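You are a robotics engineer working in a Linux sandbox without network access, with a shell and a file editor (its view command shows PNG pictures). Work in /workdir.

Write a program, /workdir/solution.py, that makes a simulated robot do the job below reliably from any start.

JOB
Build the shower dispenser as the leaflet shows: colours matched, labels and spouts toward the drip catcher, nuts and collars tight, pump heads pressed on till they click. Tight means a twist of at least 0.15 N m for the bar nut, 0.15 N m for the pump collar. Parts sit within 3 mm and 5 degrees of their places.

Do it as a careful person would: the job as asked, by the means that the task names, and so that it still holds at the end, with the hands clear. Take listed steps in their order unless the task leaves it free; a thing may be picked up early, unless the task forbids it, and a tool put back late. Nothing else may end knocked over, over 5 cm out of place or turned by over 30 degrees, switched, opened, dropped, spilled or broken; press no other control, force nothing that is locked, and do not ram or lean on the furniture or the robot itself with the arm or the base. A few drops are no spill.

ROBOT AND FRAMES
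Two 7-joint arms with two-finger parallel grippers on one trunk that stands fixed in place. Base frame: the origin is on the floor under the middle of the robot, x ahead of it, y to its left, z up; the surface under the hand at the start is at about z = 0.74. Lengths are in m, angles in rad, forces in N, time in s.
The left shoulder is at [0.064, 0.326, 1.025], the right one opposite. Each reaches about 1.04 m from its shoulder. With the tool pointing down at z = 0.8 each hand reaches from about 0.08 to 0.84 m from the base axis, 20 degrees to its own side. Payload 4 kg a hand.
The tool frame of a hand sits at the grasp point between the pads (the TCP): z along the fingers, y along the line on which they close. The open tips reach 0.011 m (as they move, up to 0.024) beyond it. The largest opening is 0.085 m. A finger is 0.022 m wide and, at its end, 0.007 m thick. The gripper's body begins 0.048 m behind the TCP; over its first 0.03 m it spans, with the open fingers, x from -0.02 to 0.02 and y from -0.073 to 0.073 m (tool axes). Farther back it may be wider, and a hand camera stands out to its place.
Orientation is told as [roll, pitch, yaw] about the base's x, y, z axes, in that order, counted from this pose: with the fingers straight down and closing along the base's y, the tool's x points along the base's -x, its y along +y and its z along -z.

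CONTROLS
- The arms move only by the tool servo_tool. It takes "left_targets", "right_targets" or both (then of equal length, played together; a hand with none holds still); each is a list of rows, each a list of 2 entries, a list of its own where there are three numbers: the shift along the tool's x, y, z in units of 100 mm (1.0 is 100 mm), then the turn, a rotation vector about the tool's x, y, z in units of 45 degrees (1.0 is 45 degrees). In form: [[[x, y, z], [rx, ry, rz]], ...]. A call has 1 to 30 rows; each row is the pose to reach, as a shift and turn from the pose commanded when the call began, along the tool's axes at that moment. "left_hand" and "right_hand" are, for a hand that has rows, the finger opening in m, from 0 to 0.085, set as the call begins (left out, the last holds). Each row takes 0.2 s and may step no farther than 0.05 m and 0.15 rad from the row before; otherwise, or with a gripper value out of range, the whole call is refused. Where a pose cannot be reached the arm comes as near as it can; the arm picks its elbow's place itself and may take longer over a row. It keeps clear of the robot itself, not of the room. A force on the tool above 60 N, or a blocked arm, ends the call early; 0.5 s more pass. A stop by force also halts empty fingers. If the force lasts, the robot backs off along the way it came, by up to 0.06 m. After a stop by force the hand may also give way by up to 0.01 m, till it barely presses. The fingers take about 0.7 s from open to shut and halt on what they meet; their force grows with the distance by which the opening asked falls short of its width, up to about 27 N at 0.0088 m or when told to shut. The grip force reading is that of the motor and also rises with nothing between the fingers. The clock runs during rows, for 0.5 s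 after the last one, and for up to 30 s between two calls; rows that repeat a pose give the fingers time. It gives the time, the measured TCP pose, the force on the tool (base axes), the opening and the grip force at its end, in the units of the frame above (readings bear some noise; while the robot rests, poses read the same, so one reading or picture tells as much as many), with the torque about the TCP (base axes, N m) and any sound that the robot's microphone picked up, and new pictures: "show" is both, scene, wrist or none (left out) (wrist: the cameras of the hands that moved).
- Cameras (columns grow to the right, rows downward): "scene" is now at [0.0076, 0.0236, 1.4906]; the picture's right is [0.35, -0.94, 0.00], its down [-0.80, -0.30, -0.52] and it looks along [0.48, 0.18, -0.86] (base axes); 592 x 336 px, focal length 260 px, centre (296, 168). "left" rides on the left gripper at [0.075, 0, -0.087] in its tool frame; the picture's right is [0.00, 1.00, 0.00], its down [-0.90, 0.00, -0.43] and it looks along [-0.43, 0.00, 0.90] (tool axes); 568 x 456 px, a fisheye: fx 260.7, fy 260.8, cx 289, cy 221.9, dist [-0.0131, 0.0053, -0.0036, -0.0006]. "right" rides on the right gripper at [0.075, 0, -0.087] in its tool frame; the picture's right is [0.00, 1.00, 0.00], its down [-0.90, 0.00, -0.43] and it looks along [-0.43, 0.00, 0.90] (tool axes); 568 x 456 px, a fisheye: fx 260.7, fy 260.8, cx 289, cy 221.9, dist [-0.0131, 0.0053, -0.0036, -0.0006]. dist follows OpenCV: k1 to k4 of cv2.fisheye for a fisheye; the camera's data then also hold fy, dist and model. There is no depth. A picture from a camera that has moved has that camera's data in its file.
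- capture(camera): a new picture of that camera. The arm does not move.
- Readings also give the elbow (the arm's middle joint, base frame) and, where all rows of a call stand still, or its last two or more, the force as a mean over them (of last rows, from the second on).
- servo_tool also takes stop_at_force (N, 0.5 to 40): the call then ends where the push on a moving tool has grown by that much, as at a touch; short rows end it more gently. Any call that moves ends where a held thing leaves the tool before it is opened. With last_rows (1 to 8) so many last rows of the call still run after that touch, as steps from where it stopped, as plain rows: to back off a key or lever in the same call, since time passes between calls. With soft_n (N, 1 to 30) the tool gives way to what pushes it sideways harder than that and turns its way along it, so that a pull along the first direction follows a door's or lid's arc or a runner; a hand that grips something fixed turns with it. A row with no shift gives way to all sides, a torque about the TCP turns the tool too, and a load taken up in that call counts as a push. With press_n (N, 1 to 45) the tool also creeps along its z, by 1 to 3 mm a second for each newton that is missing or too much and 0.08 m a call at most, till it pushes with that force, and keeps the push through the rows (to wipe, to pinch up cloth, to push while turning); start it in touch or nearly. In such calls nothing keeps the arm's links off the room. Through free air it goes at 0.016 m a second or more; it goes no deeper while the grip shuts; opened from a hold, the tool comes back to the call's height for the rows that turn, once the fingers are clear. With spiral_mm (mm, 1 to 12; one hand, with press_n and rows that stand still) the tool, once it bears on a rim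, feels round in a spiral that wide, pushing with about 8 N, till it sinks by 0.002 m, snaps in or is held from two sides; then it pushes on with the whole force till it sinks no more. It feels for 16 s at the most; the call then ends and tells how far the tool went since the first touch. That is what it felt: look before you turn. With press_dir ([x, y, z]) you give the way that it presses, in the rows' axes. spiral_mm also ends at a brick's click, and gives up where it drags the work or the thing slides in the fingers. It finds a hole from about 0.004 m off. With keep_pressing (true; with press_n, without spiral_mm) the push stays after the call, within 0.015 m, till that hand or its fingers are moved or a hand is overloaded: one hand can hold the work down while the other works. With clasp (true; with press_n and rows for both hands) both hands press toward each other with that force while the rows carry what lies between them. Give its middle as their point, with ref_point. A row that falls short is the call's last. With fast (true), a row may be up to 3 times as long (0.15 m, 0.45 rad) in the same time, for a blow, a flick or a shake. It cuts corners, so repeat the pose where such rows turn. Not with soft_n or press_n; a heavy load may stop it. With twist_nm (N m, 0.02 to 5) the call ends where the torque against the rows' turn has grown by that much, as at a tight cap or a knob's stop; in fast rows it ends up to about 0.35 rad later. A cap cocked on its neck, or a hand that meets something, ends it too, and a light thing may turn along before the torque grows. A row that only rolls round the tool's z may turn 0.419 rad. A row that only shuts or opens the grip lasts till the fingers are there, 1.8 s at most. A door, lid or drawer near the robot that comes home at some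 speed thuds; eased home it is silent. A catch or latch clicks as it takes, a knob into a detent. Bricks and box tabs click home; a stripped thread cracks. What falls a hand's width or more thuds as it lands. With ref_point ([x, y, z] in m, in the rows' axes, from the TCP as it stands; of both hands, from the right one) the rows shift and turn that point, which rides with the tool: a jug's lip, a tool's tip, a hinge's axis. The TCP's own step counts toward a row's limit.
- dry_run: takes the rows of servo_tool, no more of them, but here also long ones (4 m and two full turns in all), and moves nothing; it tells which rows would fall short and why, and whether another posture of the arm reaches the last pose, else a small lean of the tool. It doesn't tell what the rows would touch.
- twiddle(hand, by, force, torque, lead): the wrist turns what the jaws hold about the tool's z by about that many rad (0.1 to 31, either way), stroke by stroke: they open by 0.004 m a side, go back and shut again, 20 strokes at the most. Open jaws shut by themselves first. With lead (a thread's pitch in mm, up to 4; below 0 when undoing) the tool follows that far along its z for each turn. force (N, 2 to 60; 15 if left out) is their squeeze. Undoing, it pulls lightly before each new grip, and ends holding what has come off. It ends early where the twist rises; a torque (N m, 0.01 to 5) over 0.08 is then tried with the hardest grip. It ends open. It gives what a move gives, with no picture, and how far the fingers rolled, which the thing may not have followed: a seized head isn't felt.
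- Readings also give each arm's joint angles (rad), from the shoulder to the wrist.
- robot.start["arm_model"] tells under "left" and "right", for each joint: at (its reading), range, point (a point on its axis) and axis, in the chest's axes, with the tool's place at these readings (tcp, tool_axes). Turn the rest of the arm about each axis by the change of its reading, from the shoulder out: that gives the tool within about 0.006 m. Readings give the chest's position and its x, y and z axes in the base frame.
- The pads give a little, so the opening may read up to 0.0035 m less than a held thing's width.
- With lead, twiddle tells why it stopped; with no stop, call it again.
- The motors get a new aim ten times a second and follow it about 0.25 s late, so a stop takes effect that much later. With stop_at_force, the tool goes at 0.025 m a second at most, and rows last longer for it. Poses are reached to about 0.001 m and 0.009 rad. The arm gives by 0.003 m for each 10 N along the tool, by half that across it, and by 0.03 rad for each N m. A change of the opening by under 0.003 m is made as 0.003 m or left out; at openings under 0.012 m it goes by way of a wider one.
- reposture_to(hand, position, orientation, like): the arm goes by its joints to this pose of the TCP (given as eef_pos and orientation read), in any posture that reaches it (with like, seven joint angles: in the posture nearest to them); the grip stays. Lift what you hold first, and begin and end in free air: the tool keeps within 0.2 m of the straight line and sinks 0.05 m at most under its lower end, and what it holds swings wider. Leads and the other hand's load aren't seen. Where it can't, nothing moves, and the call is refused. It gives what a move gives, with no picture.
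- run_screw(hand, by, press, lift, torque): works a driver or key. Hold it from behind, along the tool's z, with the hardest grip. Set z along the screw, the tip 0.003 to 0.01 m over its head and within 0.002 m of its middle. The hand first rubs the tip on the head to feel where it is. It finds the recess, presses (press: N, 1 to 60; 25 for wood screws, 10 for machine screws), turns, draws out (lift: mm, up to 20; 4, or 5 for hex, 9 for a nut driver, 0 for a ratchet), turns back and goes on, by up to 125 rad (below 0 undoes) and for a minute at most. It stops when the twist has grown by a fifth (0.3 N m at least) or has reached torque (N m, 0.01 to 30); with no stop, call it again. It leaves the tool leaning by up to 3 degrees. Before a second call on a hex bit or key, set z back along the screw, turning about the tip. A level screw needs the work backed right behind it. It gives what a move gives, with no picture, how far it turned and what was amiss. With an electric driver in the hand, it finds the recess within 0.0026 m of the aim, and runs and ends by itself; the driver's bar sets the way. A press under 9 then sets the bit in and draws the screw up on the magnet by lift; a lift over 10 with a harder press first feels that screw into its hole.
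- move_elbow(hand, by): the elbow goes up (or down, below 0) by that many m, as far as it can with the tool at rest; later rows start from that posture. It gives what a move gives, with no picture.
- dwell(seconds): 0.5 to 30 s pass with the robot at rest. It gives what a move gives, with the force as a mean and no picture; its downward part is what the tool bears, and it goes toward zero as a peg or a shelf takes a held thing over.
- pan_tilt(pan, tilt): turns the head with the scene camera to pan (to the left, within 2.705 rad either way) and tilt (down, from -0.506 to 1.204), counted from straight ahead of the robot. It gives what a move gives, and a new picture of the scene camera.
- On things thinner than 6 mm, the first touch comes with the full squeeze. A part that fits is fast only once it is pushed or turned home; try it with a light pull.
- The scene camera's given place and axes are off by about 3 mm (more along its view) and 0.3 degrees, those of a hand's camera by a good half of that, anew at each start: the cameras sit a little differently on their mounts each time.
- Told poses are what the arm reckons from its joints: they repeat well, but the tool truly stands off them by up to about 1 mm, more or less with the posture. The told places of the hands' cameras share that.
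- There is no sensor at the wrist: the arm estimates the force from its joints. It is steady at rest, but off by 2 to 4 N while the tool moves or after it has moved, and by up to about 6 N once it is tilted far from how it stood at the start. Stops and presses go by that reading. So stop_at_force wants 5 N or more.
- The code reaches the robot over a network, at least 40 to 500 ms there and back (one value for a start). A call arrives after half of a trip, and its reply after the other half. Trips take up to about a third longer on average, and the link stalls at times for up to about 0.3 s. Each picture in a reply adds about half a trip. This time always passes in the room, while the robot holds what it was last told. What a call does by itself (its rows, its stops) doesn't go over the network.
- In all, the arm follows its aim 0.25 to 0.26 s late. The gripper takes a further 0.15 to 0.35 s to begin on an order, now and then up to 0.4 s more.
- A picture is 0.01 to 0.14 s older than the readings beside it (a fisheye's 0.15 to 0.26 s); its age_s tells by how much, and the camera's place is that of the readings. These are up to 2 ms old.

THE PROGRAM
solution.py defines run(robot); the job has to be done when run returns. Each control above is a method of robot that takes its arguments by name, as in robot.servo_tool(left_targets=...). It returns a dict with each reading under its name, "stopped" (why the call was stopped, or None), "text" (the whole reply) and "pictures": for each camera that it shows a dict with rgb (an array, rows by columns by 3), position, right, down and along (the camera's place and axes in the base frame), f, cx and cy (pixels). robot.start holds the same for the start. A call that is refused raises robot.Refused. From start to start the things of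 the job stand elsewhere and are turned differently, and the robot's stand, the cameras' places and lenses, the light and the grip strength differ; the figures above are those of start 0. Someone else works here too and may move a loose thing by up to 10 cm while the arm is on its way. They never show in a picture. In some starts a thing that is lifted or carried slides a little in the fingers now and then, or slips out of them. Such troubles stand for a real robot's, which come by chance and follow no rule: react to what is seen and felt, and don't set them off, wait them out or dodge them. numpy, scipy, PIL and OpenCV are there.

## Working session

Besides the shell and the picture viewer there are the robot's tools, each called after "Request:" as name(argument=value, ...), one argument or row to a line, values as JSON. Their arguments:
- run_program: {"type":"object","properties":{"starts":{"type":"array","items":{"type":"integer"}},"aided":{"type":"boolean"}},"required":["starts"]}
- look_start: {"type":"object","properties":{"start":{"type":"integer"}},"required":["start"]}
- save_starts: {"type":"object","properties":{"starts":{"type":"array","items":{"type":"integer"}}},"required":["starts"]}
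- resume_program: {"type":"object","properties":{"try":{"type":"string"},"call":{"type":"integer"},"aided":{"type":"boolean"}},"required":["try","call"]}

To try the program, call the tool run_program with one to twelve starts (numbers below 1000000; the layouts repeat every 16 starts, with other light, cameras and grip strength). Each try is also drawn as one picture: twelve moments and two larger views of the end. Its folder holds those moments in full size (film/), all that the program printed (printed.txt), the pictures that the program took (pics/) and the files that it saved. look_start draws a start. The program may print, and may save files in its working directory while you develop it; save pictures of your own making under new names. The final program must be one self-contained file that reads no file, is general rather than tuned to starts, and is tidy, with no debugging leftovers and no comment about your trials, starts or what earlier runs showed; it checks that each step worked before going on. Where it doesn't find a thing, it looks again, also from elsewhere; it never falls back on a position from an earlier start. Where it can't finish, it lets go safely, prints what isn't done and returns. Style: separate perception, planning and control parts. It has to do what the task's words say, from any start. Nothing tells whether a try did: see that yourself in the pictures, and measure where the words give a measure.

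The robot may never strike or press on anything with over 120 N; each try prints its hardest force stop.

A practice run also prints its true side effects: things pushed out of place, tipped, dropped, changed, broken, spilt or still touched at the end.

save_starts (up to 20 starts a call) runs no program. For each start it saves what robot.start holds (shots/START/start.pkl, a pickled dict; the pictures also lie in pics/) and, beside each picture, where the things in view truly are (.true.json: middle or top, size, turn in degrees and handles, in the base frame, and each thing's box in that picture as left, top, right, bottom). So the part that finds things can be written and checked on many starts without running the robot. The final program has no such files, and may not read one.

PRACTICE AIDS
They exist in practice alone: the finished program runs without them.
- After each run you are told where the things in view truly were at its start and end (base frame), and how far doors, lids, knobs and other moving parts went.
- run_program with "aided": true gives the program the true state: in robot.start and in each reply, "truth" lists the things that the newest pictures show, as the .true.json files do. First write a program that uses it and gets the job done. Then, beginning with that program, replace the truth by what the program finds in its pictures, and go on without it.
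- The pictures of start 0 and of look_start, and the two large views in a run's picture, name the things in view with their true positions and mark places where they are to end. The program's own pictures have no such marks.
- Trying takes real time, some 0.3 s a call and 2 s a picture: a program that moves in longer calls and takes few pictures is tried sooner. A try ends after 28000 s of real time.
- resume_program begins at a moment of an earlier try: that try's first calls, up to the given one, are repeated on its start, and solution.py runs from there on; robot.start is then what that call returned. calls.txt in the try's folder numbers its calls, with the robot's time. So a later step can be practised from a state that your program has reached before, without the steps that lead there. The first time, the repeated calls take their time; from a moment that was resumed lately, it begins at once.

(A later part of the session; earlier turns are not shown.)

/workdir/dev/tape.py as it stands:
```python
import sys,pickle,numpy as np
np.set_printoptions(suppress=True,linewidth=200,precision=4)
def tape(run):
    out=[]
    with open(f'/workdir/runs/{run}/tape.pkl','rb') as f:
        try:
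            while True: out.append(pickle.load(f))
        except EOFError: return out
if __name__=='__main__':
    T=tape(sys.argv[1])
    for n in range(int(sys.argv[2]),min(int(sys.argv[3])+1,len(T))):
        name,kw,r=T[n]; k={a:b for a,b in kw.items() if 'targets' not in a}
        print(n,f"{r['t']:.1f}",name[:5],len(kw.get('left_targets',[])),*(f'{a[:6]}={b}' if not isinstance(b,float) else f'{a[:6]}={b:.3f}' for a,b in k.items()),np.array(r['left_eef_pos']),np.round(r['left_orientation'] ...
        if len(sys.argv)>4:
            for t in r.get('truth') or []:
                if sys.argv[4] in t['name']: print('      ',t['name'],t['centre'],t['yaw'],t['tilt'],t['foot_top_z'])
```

```bash
cd /workdir; cat dev/lib.py dev/lib2.py dev/hooks.py dev/extra.py dev/sum.py dev/build
```

```text
import sys,pickle,time,glob; sys.path.insert(0,'/workdir/dev')
for _f in sorted(glob.glob('/workdir/src/[a-f]_*.py')): exec(compile(open(_f).read(),_f,'exec'))
np.set_printoptions(suppress=True,linewidth=200,precision=4)
import mont as _m
def data(s,mount=np.zeros(6)):
    d=pickle.load(open(glob.glob(f'/workdir/runs/*_start{s}/data.pkl')[0],'rb')); V={}
    for l in d['log']: V.setdefault(l['tag'],[]).append(View(l['pic'],mount,frame(l['p'],l['axes']),l['w']))
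    return V,d['truth']
def draw(view,shape,pose,half=None,scale=4,in_hand=False,text='',gamma=0.7):
    t=Trace(view,shape,pose,in_hand); c=t.pixels.mean(0) if len(t.pixels) else view.project(pose[:3,3])
    half=half or int(np.abs(t.pixels-c).max()+12); 
    M=np.array([[scale,0,-(c[0]-half)*scale],[0,scale,-(c[1]-half)*scale]],float)
    im=cv2.warpAffine((np.clip(view.rgb/255,0,1)**gamma*255).astype(np.uint8),M,(int(2*half*scale),)*2,flags=cv2.INTER_CUBIC)
    for p,w in zip(t.pixels,t.weights/t.edges[:,SHARE]*.002): cv2.circle(im,tuple(((M[:,:2]@p+M[:,2])*16).astype(int)),16,(255,0,0) if w>.9 else (255,255,0) if w>.35 else (255,0,255),-1,cv2.LINE_AA,4)
    cv2.putText(im,text,(3,14),0,0.5,(255,255,255),3); cv2.putText(im,text,(3,14),0,0.5,(0,0,0),1); return im
def truth_pose(t):
    n=t['name']; y=np.radians(t['yaw']); c=np.array(t['centre'])
    if 'stand' in n: return upright(at_height(c+0.027*heading(y+np.pi/2),TABLE),y)
    if 'head' in n: return upright(at_height(c+0.0195*heading(y+np.pi/2),TRAY),y)
    return upright(at_height(c,t['foot_top_z'][0]),y)
def caldata(s):
    V,T=data(s); st=[truth_pose(t) for t in T if 'stand' in t['name']][0]
    m,p=calibrate(V['cal'],st)
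    for vs in V.values():
        for v in vs: v.remount(m)
    return V,T,m,p,st
from tape import tape
def hand_at(r):
    a,b,c=r['left_orientation']; return Hand(np.array(r['left_eef_pos']),c,b,a)
def tview(T,n,mount=np.zeros(6),held=None):
    r=T[n][2]; p=r['pictures']['left']; h=hand_at(r).pose
    return View(dict(p,rgb=cv2.imdecode(p['png'],1)),mount,h,r['left_grip_width'],held and (held[0],h@held[1]))
def mm(v): return np.round(np.asarray(v)*1000,1)
def notes(run):
    out=[]
    with open(f'/workdir/runs/{run}/notes.pkl','rb') as f:
        try:
            while True: out.append(pickle.load(f))
        except EOFError: return out
KINDS={k.name:k for k in (CATCHERS,FLASKS,BARS,NUTS,RINGS,CORES,COLLARS,HEADS)}
ALL=dict(KINDS, **{k.name:k for k in (STANDS,RACKS,SQUARE_TRAYS,WIDE_TRAYS,PEGS)})
def scene_at(run,call):
    """the scene and the thing after the search that ended at this call"""
    N=notes(run); i=[j for j,(tag,n,k) in enumerate(N) if tag=='searched' and n==call][0]
    a=[k for tag,n,k in N[:i] if tag=='search'][-1]; b=N[i][2]
    inv=[Thing(ALL[n],None,p,sh and Shape([Block(*x) for x in sh[0]],sh[1],ALL[n].shape.period)) for n,p,sh in a['known']]
    R=Reach(np.array([.06,.33,1.025])); S=Scene(R)
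    S.stand=[t for t in inv if t.kind is STANDS][0]; S.rack=[t for t in inv if t.kind is RACKS][0]
    S.trays=[t for t in inv if t.kind in (SQUARE_TRAYS,WIDE_TRAYS)]; S.loose=[t for t in inv if t.kind.rescue]
    R.back=0.03+max(carry(t.pose,t.shape.hull)[:,0].max() for t in inv)
    S.pegs.pose=S.rack.pose@upright((0,0,0),np.pi*(S.rack.pose[0,1]>0))
    t=Thing(KINDS[a['kind']],a['colour'],b['pose'],fallen=b['fallen']); S.loose.append(t)
    return S,t,a
def top_view(S,extra=(),scale=900,path='/tmp/a.png'):
    im=np.full((int(.75*scale),int(1.3*scale),3),255,np.uint8); px=lambda p:np.c_[(0.9-p[:,1])*scale,(0.85-p[:,0])*scale].astype(np.int32)
    for t in S.planner().things:
        for b in t.shape.blocks: cv2.polylines(im,[cv2.convexHull(px(carry(t.pose,b.corners())))],True,(0,0,255) if t.fallen else (0,0,0),1)
    for p in extra:
        for q in px(np.atleast_2d(p)): cv2.circle(im,tuple(map(int,q)),1,(255,0,0),-1)
    cv2.imwrite(path,im); return im
def search_at(run,call,T=None,mask=True):
    """the inputs of the search that ended at this call"""
    T=T or tape(run); a=[k for tag,n,k in notes(run) if tag=='search' and n==call][0]
    known=[Thing(ALL[n],None,p,sh and Shape([Block(*x) for x in sh[0]],sh[1],ALL[n].shape.period)) for n,p,sh in a['known']]
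    V=[tview(T,n,a['mount']) for n in [n for n in range(call+1) if T[n][2]['pictures']][-a['views']:]]
    if mask:
        for v in V: v.ignore(known)
    return V,Thing(KINDS[a['kind']],a['colour'],a['pose'],fallen=True),known,a
def ortho(V,low,high,z=TRAY+.005,cell=.001,steep=12):
    x,y=np.meshgrid(np.arange(low[0],high[0],cell),np.arange(low[1],high[1],cell),indexing='ij'); P=np.dstack([x,y,0*x+z])[::-1,::-1]
    tot=np.zeros(P.shape[:2]+(4,))
    for v in V:
        sl=np.hypot(P[...,0]-v.eye[0],P[...,1]-v.eye[1])/(v.eye[2]-z); w=v.sees(P,True)*np.exp(-steep*sl**2)
        tot+=np.dstack([lookup(v.rgb,v.project(P)),0*x+1])*w[...,None]
    return (tot[...,:3]/(tot[...,3:]+1e-12)).astype(np.uint8), lambda p:(int((high[1]-p[1])/cell),int((high[0]-p[0])/cell))
def cases(which=(),mask=True):
    for name,a,T,p in pickle.load(open('/tmp/cases.pkl','rb')):
        if which and name not in which and a['kind'] not in which: continue
        known=[Thing(ALL[n],None,q,sh and Shape([Block(*x) for x in sh[0]],sh[1],ALL[n].shape.period)) for n,q,sh in a['known']]
        V=[tview(T,n,a['mount']) for n in range(len(T))]
        yield name,V,Thing(KINDS[a['kind']],a['colour'],a['pose'],fallen=True),known,a,p
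exec(open('/workdir/dev/lib.py').read())
import json
def pview(run,n,mount,opening=0.0):
    p=json.load(open(f'/workdir/runs/{run}/pics/{n}_left.json')); p={k:(np.array(v) if isinstance(v,list) else v) for k,v in p.items()}
    p['rgb']=cv2.imread(f'/workdir/runs/{run}/pics/{n}_left.png')[...,::-1]
    cam=np.column_stack([p['right'],p['down'],p['along']])
    a=np.arctan2(.43,.90); loc=np.array([[0,1,0],[-np.cos(a),0,-np.sin(a)],[-np.sin(a),0,np.cos(a)]]).T
    R=cam@loc.T
    return View(p,mount,frame(p['position']-R@CAMERA,R),opening)
a=[k for tag,n,k in notes('036_start161') if tag=='search'][0]
known=[Thing(ALL[n],None,p,sh and Shape([Block(*x) for x in sh[0]],sh[1],ALL[n].shape.period)) for n,p,sh in a['known']]
relief=Relief(known)
def possible(pose): return carry(pose,HEAD_RESCUE.solid.middle)[0]<0.75 and relief.could_bear(HEAD,pose)
def search(ids,area,floors,knots,guesses=()):
    V=[pview('035_start161',n,a['mount']) for n in ids]
    for v in V: v.ignore(known,relief)
    t=Thing(HEADS)
    g=[*guesses,*fallen_guesses(V,HEAD_RESCUE,area,floors,relief,knots)]
    return V,g,discover_fallen(V,t,g,possible)
def told(fs): return [f'{carry(r.pose,HEAD.middle).round(3)} tilt {np.degrees(tilt_of(r.pose)):.0f} score {r.score:.2f} seen {r.seen:.2f} merit {merit_of(r):.2f}' for r in fs]
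def exams(kind=None):
    for name,k,b,T in pickle.load(open('/tmp/exam.pkl','rb')):
        if kind and k['kind']!=kind: continue
        yield name,k,b,T
def setup(k,T,mask=True):
    known=[Thing(ALL[n],None,p,sh and Shape([Block(*x) for x in sh[0]],sh[1],ALL[n].shape.period)) for n,p,sh in k['known']]
    V=[tview(T,n,k['mount']) for n in range(len(T))]; relief=Relief(known)
    if mask:
        for v in V: v.ignore(known,relief)
    return V,known,relief


# ---------------- development harness (not part of the final program) ----------------
import os, pickle, time, traceback, glob as _glob
np.set_printoptions(suppress=True, linewidth=220, precision=4)
class Tape:
    def __init__(self, robot, old=None, upto=None):
        self.robot, self.log, self.n = robot, [], 0
        self.Refused = robot.Refused if robot else RuntimeError
        self.old, self.upto, self.truth = [], upto, {}
        if old:
            with open(old + '/tape.pkl', 'rb') as f:
                try:
                    while True: self.old.append(pickle.load(f))
                except EOFError: pass
        self.out = open('tape.pkl', 'wb') if robot else None
        self.start = self.back(0) if old else robot.start
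        self.keep('start', {}, self.start)
    def back(self, n):
        r = dict(self.old[n][2]); r['pictures'] = {k: dict(p, rgb=cv2.imdecode(p['png'], 1)) for k, p in (r.get('pictures') or {}).items() if 'png' in p}
        return r
    def keep(self, name, kw, r):
        self.reply = r
        slim = dict(r, pictures={k: {'png': p['png'] if 'png' in p else cv2.imencode('.png', p['rgb'])[1], **{a: b for a, b in p.items() if a != 'rgb'}} for k, p in (r.get('pictures') or {}).items()})
        if self.out: pickle.dump((name, kw, slim), self.out); self.out.flush()
        if r.get('truth') is not None: self.truth = r['truth']
    def __getattr__(self, name):
        def call(**kw):
            self.n += 1
            if self.old and self.n <= (self.upto or 10**9):
                if self.n >= len(self.old): raise SystemExit('tape ends')
                if self.old[self.n][0] != name or sorted(self.old[self.n][1]) != sorted(kw) or (name == 'servo_tool' and 'left_targets' in kw and np.abs(np.subtract(kw['left_targets'][-1], self.old[self.n][1]['left_targets'][-1])).max() > .1):
                    print('  !! tape differs at', self.n, name, sorted(kw), self.old[self.n][0], sorted(self.old[self.n][1]))
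                    if not self.robot: raise SystemExit
                r = self.back(self.n)
            else:
                r = getattr(self.robot, name)(**kw)
            self.keep(name, kw, r)
            if r.get('heard') or (r['stopped'] and 'changed by as much' not in r['stopped']): say('   ~', name, r.get('heard'), r['stopped'], r['left_ft_force'][2])
            if 'spiral_mm' in kw: say('   ~spiral', r.get('the left tool went since the first touch'))
            return r
        return call
_print = print
def print(*a, **k):
    if not TAPE.robot: return _print(*a, **k)
    with open('log.txt', 'a') as f: _print(*a, file=f)
    if not str(a[0]).startswith('[') and not str(a[0]).startswith('Trying'): _print(*a)
def say(*a): print(f"[{TAPE.n} {TAPE.reply['t']:.0f}s]", *a)
def note(tag, **k):
    if TAPE.robot:
        with open('notes.pkl', 'ab') as f: pickle.dump((tag, TAPE.n, k), f)
def mm(v): return np.round(np.asarray(v) * 1000, 1)
def dpose(a, b):
    d = inverse(a) @ b; return f"{mm(d[:3,3])} {np.round(np.degrees(turn_of(d[:3,:3])),1)}"
def spy(owner, name, after):
    inner = getattr(owner, name) if not isinstance(owner, dict) else owner[name]
    def outer(*a, **k):
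        r = inner(*a, **k); after(r, *a, **k); return r
    owner.__setitem__(name, outer) if isinstance(owner, dict) else setattr(owner, name, outer)
def before(owner, name, first):
    inner = getattr(owner, name)
    def outer(*a, **k):
        first(*a, **k); return inner(*a, **k)
    setattr(owner, name, outer)
LAST = {}
spy(globals(), 'fit', lambda r, views, shape, pose, leeway, in_hand=False: LAST.update(fit=r, start=pose, views=views, shape=shape))
spy(globals(), 'grip_seen', lambda r, view, kind, pose: say(f'   in hand {r.score:.2f} seen {r.seen:.2f} foot', mm(view.hand_pose[:3,:3].T @ (r.pose[:3,3] - pose[:3,3])), np.round(np.degrees(view.hand_pose[:3,:3].T @ turn_of(r.pose[:3,:3] @ pose[:3,:3].T)), 1)))
spy(globals(), 'settled', lambda r, views, thing, pose: len(views) == 2 and say(f"   at {r[:3,3]} yaw {np.degrees(yaw_of(r)):.0f} tilt {np.degrees(tilt_of(r)):.0f} free z {pose[2,3]:.4f} score {LAST['fit'].score:.2f}"))
spy(globals(), 'discover', lambda r, plan, t, o: (r is None or TAPE.n > 30) and say('   found', t.kind.name, t.colour or '', r and f'{r.pose[:3,3]} {np.degrees(yaw_of(r.pose)):.0f} {np.degrees(tilt_of(r.pose)):.0f} {r.score:.2f}'))
spy(globals(), 'sighted', lambda r, views, t, pose, reach: r is None and (reach != 0.003 or pose is t.pose) and say('   not sighted', t.kind.name, f"{LAST['fit'].score:.2f} {LAST['fit'].seen:.2f}"))
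spy(globals(), 'seated', lambda r, views, kind, pose: say('   measured', r and f"{dpose(pose, r.pose)} score {r.score:.2f} seen {r.seen:.2f}"))
spy(Scout, 'calibrate', lambda r, b: say('mount', mm(b.mount), 'stand', b.stand.position, np.degrees(yaw_of(b.stand.pose)).round(1)))
before(Builder, 'install', lambda b, step: say('STEP', step, step.seat[0], f'cpu {time.process_time():.0f}'))
before(Carrier, 'take', lambda s, g: (g.blind or g.cost > 3 or g.opening < g.load.span + .01) and say(f'   grasp cost {g.cost:.1f} blind {g.blind} span {g.load.span:.3f} slack {g.opening - g.load.span:.3f} tcp in thing', mm(inverse(g.load.in_tool)[:3,3])))
spy(globals(), 'discover_fallen', lambda rr, views, t, *a: say('   fallen?', len(views), t.kind.name, [f'{carry(r.pose, t.shape.middle).round(3)} tilt {np.degrees(tilt_of(r.pose)):.0f} score {r.score:.2f} seen {r.seen:.2f}' for r in rr[:2]], truth_of(t)))
before(Scout, 'search', lambda s, t, views, area, floors, *a: note('search', kind=t.kind.name, colour=t.colour, pose=t.pose, low=area[0], high=area[1], floors=floors, views=len(views), mount=s.mount, known=[(k.kind.name, k.pose, None if k.shape is k.kind.shape else (list(map(tuple, k.shape.blocks)), k.shape.drawn)) for k in s.scene.planner(but=t).things]))
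spy(Scout, 'examine', lambda r, s, t: (note('searched', ok=r, pose=t.pose, fallen=t.fallen), say('   searched', r, 'fallen', t.fallen, f'tilt {np.degrees(tilt_of(t.pose)):.0f}', f'cpu {time.process_time():.0f}')))
spy(Carrier, 'put_down', lambda r, c, pose: say(f'   put down at {pose[:3,3]} tilt {np.degrees(tilt_of(pose)):.0f} pitch {c.arm.hand.pitch:.2f} F {c.arm.force} cpu {time.process_time():.0f}'))
def truth_of(t):
    key = {'bar': 'locking', 'pump head': 'head', 'pump core': 'core'}.get(t.kind.name, t.kind.name)
    return [(k['centre'], k.get('tilt')) for k in TAPE.truth if key in k['name'] and (k.get('tilt') or t.pose is None or spacing(k['centre'], t.position) < 0.25)]
spy(Builder, 'pick', lambda r, b, t, step=None: say(f'   picked w {b.arm.width:.4f} yaw-mid {b.arm.hand.yaw - b.scene.reach.middle_yaw(b.arm.hand.position):.2f} pitch {b.arm.hand.pitch:.2f} roll {b.arm.hand.roll:.2f} dev', mm(b.arm.hand.position - b.arm.commanded.position)))
spy(Scout, 'true_start', lambda r, b, step, views: say(f"   seat {r[:3,3]} guide {mm((inverse(b.scene.start(step)) @ r)[:2,3])} score {LAST['fit'].score:.2f} stand yaw {np.degrees(yaw_of(b.stand.pose)):.1f}"))
spy(Carrier, 'insert', lambda r, b, goal: say(f'   inserted dev', mm(b.arm.hand.position - goal.position), 'F', b.arm.force, f'pitch {b.arm.hand.pitch:.2f}'))
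spy(Scene, 'sits', lambda r, s, part, step, *a: say('   sits', r, dpose(s.seat(step), part.pose)))
spy(Arm, 'screw', lambda r, a, *x: say('   screwed', r, a.hand.position))
spy(Carrier, 'press_home', lambda r, c, h: say('   pressed', mm(c.arm.hand.position[2] - h), 'F', c.arm.force))
before(Scout, 'check_grip', lambda b, view: note('grip', kind=b.carrier.load.thing.kind.name, in_tool=b.carrier.load.in_tool, mount=b.mount))
_build0 = Builder.build
def _guard(self):
    try: Builder.build0(self)
    except (Setback, self.robot.Refused): raise
    except Exception as e: print('CRASH', repr(e)[:150], [(f.name, f.lineno) for f in traceback.extract_tb(e.__traceback__) if f.name != 'outer'][-4:]); raise
Builder.build0, Builder.build = _build0, _guard
_run = run
def run(robot, old=None, upto=None):
    global TAPE
    cv2.setNumThreads(1)
    if robot and RESUME: old, upto = RESUME
    TAPE = Tape(robot, old, upto)
    try: _run(TAPE)
    except Exception as e: print('CRASH', repr(e)[:150], [(f.name, f.lineno) for f in traceback.extract_tb(e.__traceback__) if f.name != 'outer'][-4:])
    say('END', f'cpu {time.process_time():.0f}')
before_seated = seated
def seated(views, kind, pose):
    note('seated', kind=kind.name, pose=pose); return before_seated(views, kind, pose)
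RNG = []; PENDING = [False]; DONE = set()
_travel = Carrier.travel
def travel(self, goal, **options):
    if self.load and PENDING[0] and goal is not None:
        PENDING[0] = False; rng = RNG[0]
        here = self.arm.commanded
        z = max(self.scene.planner().relief.cruise_height(self.bulk(), here, goal), goal.position[2])
        share = rng.uniform(-0.5, 0.9)
        self.move(here.at_height(z))
        a, b, s = np.r_[here.position[:2], z, here[1:]], np.r_[goal.position[:2], z, goal[1:]], max(share, 0)
        p = a + s * (b - a); self.move(Hand(p[:3], *p[3:]))
        q = p + (b - p) * min(1, 0.16 / (np.linalg.norm((b - p)[:3]) + 1e-6)) * (1 if share > 0 else .02)
        say(f'DROP {self.load.thing.kind.name} share {share:.2f} at', p[:3])
        self.arm.move(Hand(q[:3], *q[3:]), opening=min(self.load.span + 0.012, .085))
        self.arm.move(self.arm.commanded.at_height(z)); self.move(opening=0.0, hold=4)
    return _travel(self, goal, **options)
Carrier.travel = travel
def _arm_drop(b, step):
    if not RNG: RNG.append(np.random.default_rng(int(b.scene.stand.position[0] * 1e7)))
    if step not in DONE:
        DONE.add(step)
        PENDING[0] = RNG[0].random() < {HEADS: .35, CORES: .3, COLLARS: .25, NUTS: .2, RINGS: .15}.get(step.kind, 0.0)
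before(Builder, 'install', _arm_drop)
# short summary of runs: dev/py dev/sum.py PREFIX
import sys,glob,re
for d in sorted(glob.glob(f'/workdir/runs/{sys.argv[1]}*')):
    print('==',d.split('/')[-1]); step=''; shown=None
    for l in open(d+'/log.txt'):
        l=l.rstrip()
        if 'STEP' in l: step=l; continue
        odd=not l.startswith('[') or re.search(r'not sighted|found|measured None|sits False|left the tool|thud|END|~spiral|grasp cost|fell short|force on the tool (above|was)|blocked',l)
        m=re.search(r'in hand ([\d.]+) seen [\d.]+ foot \[(.*?)\]',l)
        if m and (float(m[1])<.5 or max(abs(float(x)) for x in m[2].split())>2.2): odd=True
        m=re.search(r'measured .* score ([\d.]+)',l)
        if m and float(m[1])<.53: odd=True
        if 'screwed' in l and not re.search(r'\((3[6-9]|1[89]|20)\.\d*, True',l): odd=True
        if odd:
            if shown!=step: print(' ',step); shown=step
            print('   ',re.sub(' +',' ',l)[:170])
#!/bin/bash
# dev/build            -> with harness;  dev/build final -> clean;  dev/build RUN CALL -> harness, resuming
cd /workdir
if [ "$1" = final ]; then cat src/[a-f]_*.py > solution.py; exit; fi
R=None; [ -n "$1" ] && R="('/workdir/runs/$1', $2)"
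{ cat src/[a-f]_*.py dev/hooks.py; echo "RESUME = $R"; [ -f dev/extra.py ] && cat dev/extra.py; } > solution.py
python3 -c "import solution" 
```

```bash
cd /workdir; cat src/a_geometry*; cat src/e_control*
```

```text
"""Builds the shower dispenser with the left arm, guided by its hand camera.

Sections: geometry, the kit, perception, planning, control, the job.
Lengths are in m, angles in rad, forces in N; poses are 4 x 4 matrices.
"""
from contextlib import suppress
from dataclasses import dataclass
from functools import cached_property, lru_cache
from itertools import product
from typing import NamedTuple

import cv2
import numpy as np
from scipy.fft import fft2, ifft2
from scipy.optimize import least_squares
from scipy.spatial.transform import Rotation

# =============================================================================
# Geometry
# =============================================================================

UP = np.array([0.0, 0.0, 1.0])
FINGERS_DOWN = np.diag([-1.0, 1.0, -1.0])
TURN = 2 * np.pi


def wrap(angle, period=TURN):
    return (angle + period / 2) % period - period / 2


def heading(yaw):
    return np.array([np.cos(yaw), np.sin(yaw), 0.0])


def bearing(vector):
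    return np.arctan2(vector[1], vector[0])


def turned(rotation_vector):
    return Rotation.from_rotvec(rotation_vector).as_matrix()


def turn_of(matrix):
    return Rotation.from_matrix(matrix).as_rotvec()


def frame(position=(0, 0, 0), axes=np.eye(3)):
    pose = np.eye(4)
    pose[:3, :3], pose[:3, 3] = axes, position
    return pose


def upright(position, yaw=0.0):
    return frame(position, turned(UP * yaw))


def inverse(pose):
    return np.linalg.inv(pose)


def carry(pose, points):
    """Points given in a frame, expressed in the frame's parent."""
    return np.asarray(points) @ pose[:3, :3].T + pose[:3, 3]


def nudged(pose, twist):
    """The pose shifted by twist[:3] and turned about its origin by twist[3:]."""
    return frame(pose[:3, 3] + twist[:3], turned(twist[3:]) @ pose[:3, :3])


def yaw_of(pose):
    return bearing(pose[:3, 0])


def tilt_of(pose):
    return np.arccos(np.clip(pose[2, 2], -1, 1))


def at_height(point, z):
    return np.array([point[0], point[1], z])


def spacing(a, b):
    """Horizontal distance between two points."""
    return np.hypot(a[0] - b[0], a[1] - b[1])


class Hand(NamedTuple):
    """A pose of the tool. Yaw is counted on through whole turns; a positive
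    pitch leans the wrist away from the camera's side, about the closing axis."""
    position: np.ndarray
    yaw: float
    pitch: float = 0.0
    roll: float = 0.0

    @property
    def pose(self):
        axes = Rotation.from_euler("xyz", [self.roll, self.pitch, self.yaw]).as_matrix()
        return frame(self.position, axes @ FINGERS_DOWN)

    def at(self, position):
        return self._replace(position=np.asarray(position, float))

    def raised(self, by):
        return self.at(self.position + UP * by)

    def at_height(self, z):
        return self.at(at_height(self.position, z))


def hand_of(pose, yaw_near):
    axes = pose[:3, :3] @ FINGERS_DOWN
    pitch, roll = -np.arcsin(np.clip(axes[2, 0], -1, 1)), np.arctan2(axes[2, 1], axes[2, 2])
    return Hand(pose[:3, 3], yaw_near + wrap(yaw_of(axes) - yaw_near), pitch, roll)


class Block(NamedTuple):
    """An upright prism with a rounded rectangle for its outline."""
    length: float
    width: float
    bottom: float
    top: float
    corner: float = 0.0
    x: float = 0.0
    y: float = 0.0
    holes: tuple = ()       # (offset along x, radius) of round holes through it
    sharp: bool = True      # whether its edges show well in a picture

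    def shifted(self, by):
        return self._replace(x=self.x + by[0], y=self.y + by[1],
                             bottom=self.bottom + by[2], top=self.top + by[2])

    def margin(self, points):
        """How far outside the outline the points lie, seen from above."""
        x, y = points[..., 0] - self.x, points[..., 1] - self.y
        a = np.abs(x) - self.length / 2 + self.corner
        b = np.abs(y) - self.width / 2 + self.corner
        side = (np.hypot(np.maximum(a, 0), np.maximum(b, 0))
                + np.minimum(np.maximum(a, b), 0) - self.corner)
        for offset, radius in self.holes:
            side = np.maximum(side, radius - np.hypot(x - offset, y))
        return side

    def skin(self, pitch=0.006):
        """Points spread over the block's surface."""
        sizes = np.array([self.length, self.width, self.top - self.bottom])
        axes = [np.linspace(-size / 2, size / 2, 2 + int(size / pitch)) for size in sizes]
        grid = np.stack(np.meshgrid(*axes), -1).reshape(-1, 3)
        points = grid + (self.x, self.y, (self.bottom + self.top) / 2)
        margin = self.margin(points)
        outer = (margin > -pitch) | np.isclose(np.abs(grid[:, 2]), sizes[2] / 2)
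        return np.vstack([points[outer & (margin < 0.001)], self.corners(2 + len(axes[2]) // 3)])

    def corners(self, levels=2):
        """Points whose hull is the block, with round corners as polygons."""
        angles = (np.arange(16) + 0.5) * TURN / 16
        c, s = np.cos(angles), np.sin(angles)
        x = self.x + np.sign(c) * (self.length / 2 - self.corner) + c * self.corner
        y = self.y + np.sign(s) * (self.width / 2 - self.corner) + s * self.corner
        heights = np.linspace(self.bottom, self.top, levels)
        return np.unique([(a, b, z) for a, b in zip(x, y) for z in heights], axis=0)

    def rim(self):
        """Edge samples round the top face and its holes."""
        a, b = self.length / 2 - self.corner, self.width / 2 - self.corner
        wall, pieces = self.top - self.bottom, []
        for k, (sx, sy) in enumerate(((1, 1), (-1, 1), (-1, -1), (1, -1))):
            centre = np.array([self.x + sx * a, self.y + sy * b, self.top])
            start = centre + self.corner * heading((k + 1) * TURN / 4)
            side = 2 * (b if k % 2 else a) * heading((k + 2) * TURN / 4)
            pieces += [arc(centre, self.corner, wall, k * TURN / 4, TURN / 4),
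                       segment(start, start + side, wall)]
        for offset, radius in self.holes:
            hole = arc([self.x + offset, self.y, self.top], radius, wall)
            hole[:, OUTWARD] *= -1
            pieces.append(hole)
        return np.vstack(pieces)


def disc(radius, bottom, top, bore=0.0, **more):
    return Block(2 * radius, 2 * radius, bottom, top, radius,
                 holes=((0.0, bore),) if bore else (), **more)


# An edge sample is a row: its point, the edge's direction, the direction away
# from the material, the height of the wall under it, the length it stands for.
POINT, ALONG, OUTWARD, WALL, SHARE = slice(0, 3), slice(3, 6), slice(6, 9), 9, 10


def arc(centre, radius, wall, start=0.0, sweep=TURN):
    count = int(np.ceil(radius * sweep / 0.0015))
    angles = start + (np.arange(count) + 0.5) * sweep / max(count, 1)
    rows = [[*(centre + radius * heading(a)), *heading(a + TURN / 4), *heading(a),
             wall, radius * sweep / count] for a in angles]
    return np.reshape(rows, (-1, 11))


def circles(z, *radii):
    return [arc([0, 0, z], radius, 0) for radius in radii]


def segment(start, end, wall):
    """A straight edge with the material on its left."""
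    run = np.subtract(end, start)
    length = np.linalg.norm(run)
    count = int(np.ceil(length / (0.002 if length < 0.06 else 0.004) - 1e-6))
    rows = [[*(start + run * (k + 0.5) / count), *run / length,
             *heading(bearing(run) - TURN / 4), wall, length / count] for k in range(count)]
    return np.reshape(rows, (-1, 11))


def flanks(x, y, bottom, top):
    """The two upright edges of an outline seen from the side of +x."""
    return np.vstack([segment([x, side * y, bottom], [x, side * y, top], 0) for side in (-1, 1)])


class Shape:
    """A rigid body: blocks for its bulk, edge samples for its look."""

    def __init__(self, blocks, edges=(), period=TURN):
        self.blocks = list(blocks)
        self.period = period    # the turn after which it looks the same; 0 if round
        self.top = max(block.top for block in self.blocks)
        self.hull = np.vstack([block.corners() for block in self.blocks])
        self.middle = (self.hull.min(axis=0) + self.hull.max(axis=0)) / 2
        self.radius = np.hypot(*self.hull[:, :2].T).max()
        self.drawn = list(edges)
        self.edges = np.vstack([np.zeros((0, 11)), *self.drawn,
                                *(block.rim() for block in self.blocks if block.sharp)])
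        self.edge_length = self.edges[:, SHARE].sum()

    def with_parts(self, parts):
        """This shape together with others, given as (shape, offset)."""
        blocks, edges = list(self.blocks), list(self.drawn)
        for shape, offset in parts:
            blocks += [block.shifted(offset) for block in shape.blocks]
            edges += [rows + np.r_[offset, np.zeros(8)] for rows in shape.drawn]
        return Shape(blocks, edges, self.period)

    def showing(self, *edges):
        """The same bulk with other edge samples."""
        return Shape([block._replace(sharp=False) for block in self.blocks], edges, self.period)

    @cached_property
    def skin(self):
        return np.vstack([block.skin() for block in self.blocks])

    @cached_property
    def outlined(self):
        """The same shape with every edge counted, also the faint ones."""
        return Shape([block._replace(sharp=True) for block in self.blocks], self.drawn)

    def look(self, eye, close=False):
        """The edge samples that an eye above can see, and how clearly each shows.
        Seen close up, the feet of the walls show well too."""
        edges, sight = self.edges, eye - self.edges[:, POINT]
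        feet = edges - np.outer(edges[:, WALL], np.r_[UP, np.zeros(8)])
        walled = np.sum(sight * edges[:, OUTWARD], axis=1) > 0
        normals = np.cross(sight, edges[:, ALONG])
        subtended = (walled * edges[:, WALL] * np.abs(normals[:, 2])
                     / np.linalg.norm(normals, axis=1) / np.linalg.norm(sight, axis=1))
        weights = np.r_[np.where(subtended > 0.002, 0.4, 1.0),
                        (subtended > 0.011) * (1.0 if close else 0.3 * (edges[:, WALL] < 0.02))]
        edges, shown = np.vstack([edges, feet]), weights > 0
        shown[shown] = self.shows(edges[shown, POINT], eye)
        return edges[shown], weights[shown]

    def shows(self, points, eye):
        """Which points of its surface the shape leaves in sight of an eye above."""
        rays = (eye - points) / np.maximum(eye[2] - points[:, 2:], 0.001)
        shown = np.ones(len(points), bool)
        for block in self.blocks:
            low = np.maximum(block.bottom - points[:, 2], 0.0005)
            high = block.top - points[:, 2]
            under = np.flatnonzero(shown & (high > low))
            rises = np.linspace(low[under], high[under], 2 + int((block.top - block.bottom) / 0.008))
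            on_the_way = points[under] + rises[..., None] * rays[under]
            shown[under] = block.margin(on_the_way).min(axis=0) > -0.0002
        return shown


def basin(length, width, depth, corner, wall=0.003):
    """An open box."""
    blocks = [Block(length, width, 0, wall, corner, sharp=False)]
    for side in (-0.5, 0.5):
        blocks += [Block(wall, width - corner, 0, depth, x=side * (length - wall), sharp=False),
                   Block(length - corner, wall, 0, depth, y=side * (width - wall), sharp=False)]
    return Shape(blocks, [Block(length, width, 0, depth, corner).rim()],
                 TURN / 4 if length == width else np.pi)


class Solid:
    """How a body looks from any side: the outline of its convex lumps, each the
    hull of some blocks, the rims on the faces that look up and down, and those
    that show only from straight below. A wall that hangs under a rim, told by a
    height below 0, shows only where it faces the eye."""

    def __init__(self, lumps, upper=(), lower=(), period=TURN, sunken=()):
        self.lumps = [np.vstack([block.corners() for block in lump]) for lump in lumps]
        self.rims = [(side, steep, rim) for side, steep, rims
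                     in ((1, 0.2, upper), (-1, 0.2, lower), (-1, 0.8, sunken)) for rim in rims]
        self.period, self.hull = period, np.vstack(self.lumps)
        self.middle = (self.hull.min(axis=0) + self.hull.max(axis=0)) / 2
        self.radius = np.linalg.norm(self.hull - self.middle, axis=1).max()
        self.edge_length = 4 * self.radius

    def look(self, eye, close=False):
        """The edge samples that an eye can see, and how clearly each shows."""
        axes = np.linalg.svd([self.middle - eye])[2]

        def flat(points):
            depth, *across = axes @ (points - eye).T
            return (across / depth).T

        def covered(points, lumps):
            inside = np.zeros(len(points), bool)
            for corners in (flat(outlines[k]) for k in lumps):
                sides, rays = np.roll(corners, -1, axis=0) - corners, flat(points)[:, None] - corners
                inside |= np.all(sides[:, 0] * rays[..., 1] > sides[:, 1] * rays[..., 0], axis=1)
            return inside

        outlines = [lump[cv2.convexHull(flat(lump).astype(np.float32), returnPoints=False)[:, 0]]
                    for lump in self.lumps]
        every, pieces = range(len(outlines)), []
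        for k, outline in enumerate(outlines):
            edges = polygon(outline)
            pieces.append((edges[~covered(edges[:, POINT], set(every) - {k})], 1.0))
        for side, steep, rim in self.rims:
            sight = (eye - rim[0, POINT]) / np.linalg.norm(eye - self.middle)
            if side * sight[2] > steep:
                nearer = [k for k in every if np.min(side * (self.lumps[k][:, 2] - rim[0, 2])) > -1e-4]
                facing = (rim[:, WALL] >= 0) | (rim[:, OUTWARD] @ sight > 0.15)
                pieces.append((rim[facing & ~covered(rim[:, POINT], nearer)], 0.7))
        return (np.vstack([edges for edges, _ in pieces]),
                np.concatenate([np.full(len(edges), weight) for edges, weight in pieces]))


def polygon(corners):
    """Edge samples all round a polygon in space."""
    runs = np.roll(corners, -1, axis=0) - corners
    lengths = np.linalg.norm(runs, axis=1)
    ends, count = np.cumsum(lengths), int(np.clip(lengths.sum() / 0.002, 8, 150))
    marks = (np.arange(count) + 0.5) * ends[-1] / count
    side = np.searchsorted(ends, marks)
    rows = np.zeros((count, 11))
    rows[:, ALONG], rows[:, SHARE] = runs[side] / lengths[side, None], ends[-1] / count
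    rows[:, POINT] = corners[side] + rows[:, ALONG] * (marks - (ends - lengths)[side])[:, None]
    return rows


# =============================================================================
# Control
# =============================================================================

TOUCHED, LOST_HOLD = "force on the tool changed", "left the tool"     # in the robot's replies
FELL_SHORT = "the arm fell short"


class Setback(Exception):
    """Something didn't go as planned, and the step has to be tried afresh."""


class OutOfReach(Setback):
    """The arm doesn't get to a pose."""


class Impasse(Setback):
    """A setback that another try wouldn't get round."""


class Arm:
    """Moves one hand through absolute poses by way of the relative servo rows."""

    STEP, SWING = 0.04, 0.135                           # most per row
    SCATTER = np.diag([0.0005] * 3 + [0.004] * 3) ** 2  # of reached about commanded poses
    DRIFT = np.diag([0.00012] * 3 + [0.0003] * 3) ** 2

    def __init__(self, robot, side):
        self.robot, self.side = robot, side
        self.shoulder = np.add(robot.start["chest position"],
                               at_height(robot.start["arm_model"][side]["point"][0], 0))
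        self.clicked = False
        self.read(robot.start)
        self.resume()

    def read(self, reply, yaw_near=None):
        """Takes in a reply. The whole turns of the yaw follow from the wrist joint."""
        self.reply = reply
        self.clicked |= any(sound in str(reply.get("heard")) for sound in ("snap", "click"))
        self.joints = reply[f"{self.side}_joint angles"]
        self.width = reply[f"{self.side}_grip_width"]
        self.force = np.array(reply[f"{self.side}_ft_force"])
        position = np.array(reply[f"{self.side}_eef_pos"])
        roll, pitch, yaw = reply[f"{self.side}_orientation"]
        if yaw_near is None:
            yaw_near = bearing(position - self.shoulder) + np.pi - self.joints[6]
        self.hand = Hand(position, yaw_near + wrap(yaw - yaw_near), pitch, roll)

    def resume(self):
        """After a call that steers by itself, rows count from where the hand is."""
        self.commanded, self.doubt = self.hand, self.SCATTER.copy()

    def move(self, goal=None, opening=None, step=STEP, hold=0, **options):
        """Goes straight to the goal. Returns why it was stopped, or None."""
        goal = self.commanded if goal is None else goal
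        while True:
            start = np.r_[self.commanded.position, self.commanded[1:]]
            change = np.r_[goal.position, goal[1:]] - start
            count = int(np.ceil(max(np.linalg.norm(change[:3]) / step,
                                    np.abs(change[3:]).sum() / self.SWING, 1e-9)))
            last = count + hold <= 30
            shares = np.minimum(np.arange(1, (count + hold if last else 20) + 1) / count, 1)
            path = [Hand(p[:3], *p[3:]) for p in start + shares[:, None] * change]
            asked = {key: value for key, value in options.items() if last or key != "show"}
            if opening is not None:
                asked[f"{self.side}_hand"], opening = float(opening), None
            stopped = self.follow(path, asked)
            if stopped or last:
                return stopped

    def follow(self, path, options):
        before, to_tool = self.commanded, inverse(self.commanded.pose)
        rows = [[list(step[:3, 3] / 0.1), list(turn_of(step[:3, :3]) / (np.pi / 4))]
                for step in (to_tool @ hand.pose for hand in path)]
        reply = self.robot.servo_tool(**{f"{self.side}_targets": rows}, **options)
        goal, stopped = path[-1], reply["stopped"]
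        self.read(reply, None if stopped and self.side == "left" else goal.yaw)
        travel, miss = goal.position - before.position, self.hand.position - goal.position
        if stopped and TOUCHED in stopped and travel.any():
            line = travel / np.linalg.norm(travel)
            self.commanded = goal.at(goal.position + line * (miss @ line))
        elif stopped or "press_n" in options:
            self.resume()
        elif np.linalg.norm(miss) > 0.012:
            self.resume()
            return FELL_SHORT
        else:
            self.commanded = goal
            if np.linalg.norm(travel) > 0.008 and "stop_at_force" not in options:
                self.reckon(travel)
        return stopped

    def reckon(self, travel):
        """A Kalman step on the commanded pose, which the robot doesn't tell."""
        lever = np.eye(6)
        lever[:3, 3:] = np.cross(np.eye(3), travel).T
        doubt = lever @ self.doubt @ lever.T + self.DRIFT
        gain = doubt @ np.linalg.inv(doubt + self.SCATTER)
        told, seen = self.commanded.pose, self.hand.pose
        error = np.r_[seen[:3, 3] - told[:3, 3], turn_of(seen[:3, :3] @ told[:3, :3].T)]
        self.commanded = hand_of(nudged(told, gain @ error), self.commanded.yaw)
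        self.doubt = doubt - gain @ doubt

    def lower(self, goal, force, step=0.004):
        """Feels its way down to a goal. Returns how far above it the hand ends.
        A stop that comes with headway is tried again, as the force reading drifts."""
        for _ in range(8):
            before = self.hand.position[2]
            stopped = self.move(goal, step=step, stop_at_force=force)
            if TOUCHED not in (stopped or "") or before - self.hand.position[2] < 0.001:
                break
        return self.hand.position[2] - goal.position[2]

    def feel_round(self, force, width_mm):
        """Presses down and spirals till the load sinks."""
        down = self.commanded.pose[:3, :3].T @ -UP
        self.move(hold=1, press_n=force, spiral_mm=width_mm, press_dir=list(down))

    def screw(self, by, lead, torque):
        """Turns what is between the jaws, by up to an angle. Returns the angle rolled,
        and whether the twist rose to the torque."""
        rolled, stopped = 0.0, ""
        for _ in range(8):
            turn = np.copysign(min(abs(by) - rolled, 31), by)
            self.read(self.robot.twiddle(hand=self.side, by=turn, force=15, torque=torque, lead=lead * 1000))
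            rolled += abs(self.reply.get("fingers rolled", 0.0))
            stopped = self.reply["stopped"] or ""
            if rolled > abs(by) - 1 or "rose to the torque" in stopped or "off" in stopped.split():
                break
        self.resume()
        return rolled, "rose to the torque" in stopped

    def tangled(self):
        """Whether the elbow or the wrist has swung over."""
        return self.joints[1] < 0 or max(abs(self.joints[k]) for k in (0, 2, 4)) > 1.7

    def unwind(self):
        """Brings the arm into the posture that Reach reckons with."""
        with suppress(self.robot.Refused):
            self.read(self.robot.reposture_to(
                hand=self.side, position=[0.45, 0.3, 1.12], orientation=[0, 0, 0],
                like=[-0.2, 0.3, -0.4, 1.4, 0.15, 1.45, 2.8]))
            self.resume()
```

```bash
cd /workdir; for s in 173 176 180; do echo == $s; grep -n "DROP" runs/037_start$s/log.txt | cut -c1-120; n=$(grep -n "DROP" runs/037_start$s/log.txt | tail -1 | cut -d: -f1); tail -n +$n runs/037_start$s/log.txt | sed 's/  */ /g' | cut -c1-260 | head -30; done
```

```text
== 173
44:[125 404s] DROP nut share 0.60 at [0.3621 0.0125 0.9161]
116:[339 1364s] DROP pump core share 0.84 at [0.3881 0.1424 1.0207]
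[339 1364s] DROP pump core share 0.84 at [0.3881 0.1424 1.0207]
[340 1365s] ~ servo_tool thud, thud None 0.6
Trying again: the pump core slipped out of the fingers.
[342 1368s] STEP pump core -0.072 cpu 158
[351 1390s] fallen? 9 pump core ['[0.346 0.185 0.748] tilt 84 score 0.63 seen 1.45'] [([0.347, 0.185, 0.749], 84), ([0.545, -0.1, 0.812], 0), ([0.545, -0.17, 0.812], 0)]
[366 1441s] fallen? 4 pump core ['[0.346 0.185 0.749] tilt 84 score 0.63 seen 1.42'] [([0.347, 0.185, 0.749], 84)]
[366 1441s] searched True fallen True tilt 84 cpu 186
[369 1464s] grasp cost 4.2 blind False span 0.013 slack 0.020 tcp in thing [ -5. 20.1 130.1]
Trying again: the fingers missed the pump core.
[373 1473s] STEP pump core -0.072 cpu 191
[383 1497s] fallen? 9 pump core ['[0.342 0.181 0.748] tilt 84 score 0.64 seen 1.46'] [([0.342, 0.18, 0.749], 84), ([0.545, -0.1, 0.812], 0), ([0.545, -0.17, 0.812], 0)]
[398 1549s] fallen? 4 pump core ['[0.342 0.18 0.749] tilt 83 score 0.65 seen 1.43'] [([0.342, 0.18, 0.749], 84)]
[398 1549s] searched True fallen True tilt 83 cpu 218
[401 1570s] grasp cost 6.1 blind False span 0.013 slack 0.020 tcp in thing [ -4.9 19.3 130.3]
Trying again: the fingers missed the pump core.
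[405 1579s] STEP pump core -0.072 cpu 223
[415 1603s] fallen? 9 pump core [] [([0.337, 0.176, 0.749], 84), ([0.545, -0.1, 0.812], 0), ([0.545, -0.17, 0.812], 0)]
[445 1692s] fallen? 30 pump core [] [([0.337, 0.176, 0.749], 84), ([0.545, -0.1, 0.812], 0), ([0.545, -0.17, 0.812], 0)]
Stopped: the pump core isn't to be seen. Not done: pump core, pump core, pump core, collar, collar, collar, pump head, pump head, pump head.
[473 1798s] END cpu 313
== 176
44:[127 407s] DROP nut share 0.18 at [ 0.3299 -0.0794  0.9177]
107:[293 1209s] DROP pump core share 0.32 at [0.4749 0.085  1.0205]
[293 1209s] DROP pump core share 0.32 at [0.4749 0.085 1.0205]
[294 1211s] ~ servo_tool thud None 0.3
Trying again: the pump core slipped out of the fingers.
[296 1214s] STEP pump core -0.072 cpu 120
[305 1235s] fallen? 9 pump core ['[0.385 0.367 0.781] tilt 104 score 0.50 seen 1.13'] [([0.425, 0.225, 0.815], 154), ([0.545, -0.05, 0.812], 0), ([0.545, -0.12, 0.812], 0)]
[320 1279s] fallen? 4 pump core [] [([0.425, 0.225, 0.815], 154)]
[320 1279s] searched False fallen True tilt 104 cpu 146
[351 1356s] fallen? 30 pump core [] [([0.425, 0.225, 0.815], 154), ([0.545, -0.05, 0.812], 0), ([0.545, -0.12, 0.812], 0)]
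Stopped: the pump core isn't to be seen. Not done: pump core, pump core, pump core, collar, collar, collar, pump head, pump head, pump head.
[379 1463s] END cpu 221
== 180
74:[189 818s] DROP ring share -0.37 at [ 0.3317 -0.1258  0.9142]
91:[244 952s] DROP ring share -0.17 at [0.3253 0.0042 0.9158]
124:[328 1155s] DROP pump core share 0.65 at [0.4753 0.0631 1.0197]
[328 1155s] DROP pump core share 0.65 at [0.4753 0.0631 1.0197]
[329 1156s] ~ servo_tool thud, thud None -0.8
Trying again: the pump core slipped out of the fingers.
[331 1159s] STEP pump core 0.072 cpu 127
[340 1176s] fallen? 9 pump core [] [([0.489, 0.215, 0.844], 0), ([0.491, 0.287, 0.844], 0), ([0.385, 0.143, 0.764], 109)]
[370 1254s] fallen? 30 pump core [] [([0.489, 0.215, 0.844], 0), ([0.491, 0.287, 0.844], 0), ([0.385, 0.143, 0.764], 109)]
Stopped: the pump core isn't to be seen. Not done: pump core, collar, collar, collar, pump head, pump head, pump head.
[398 1349s] END cpu 226
```

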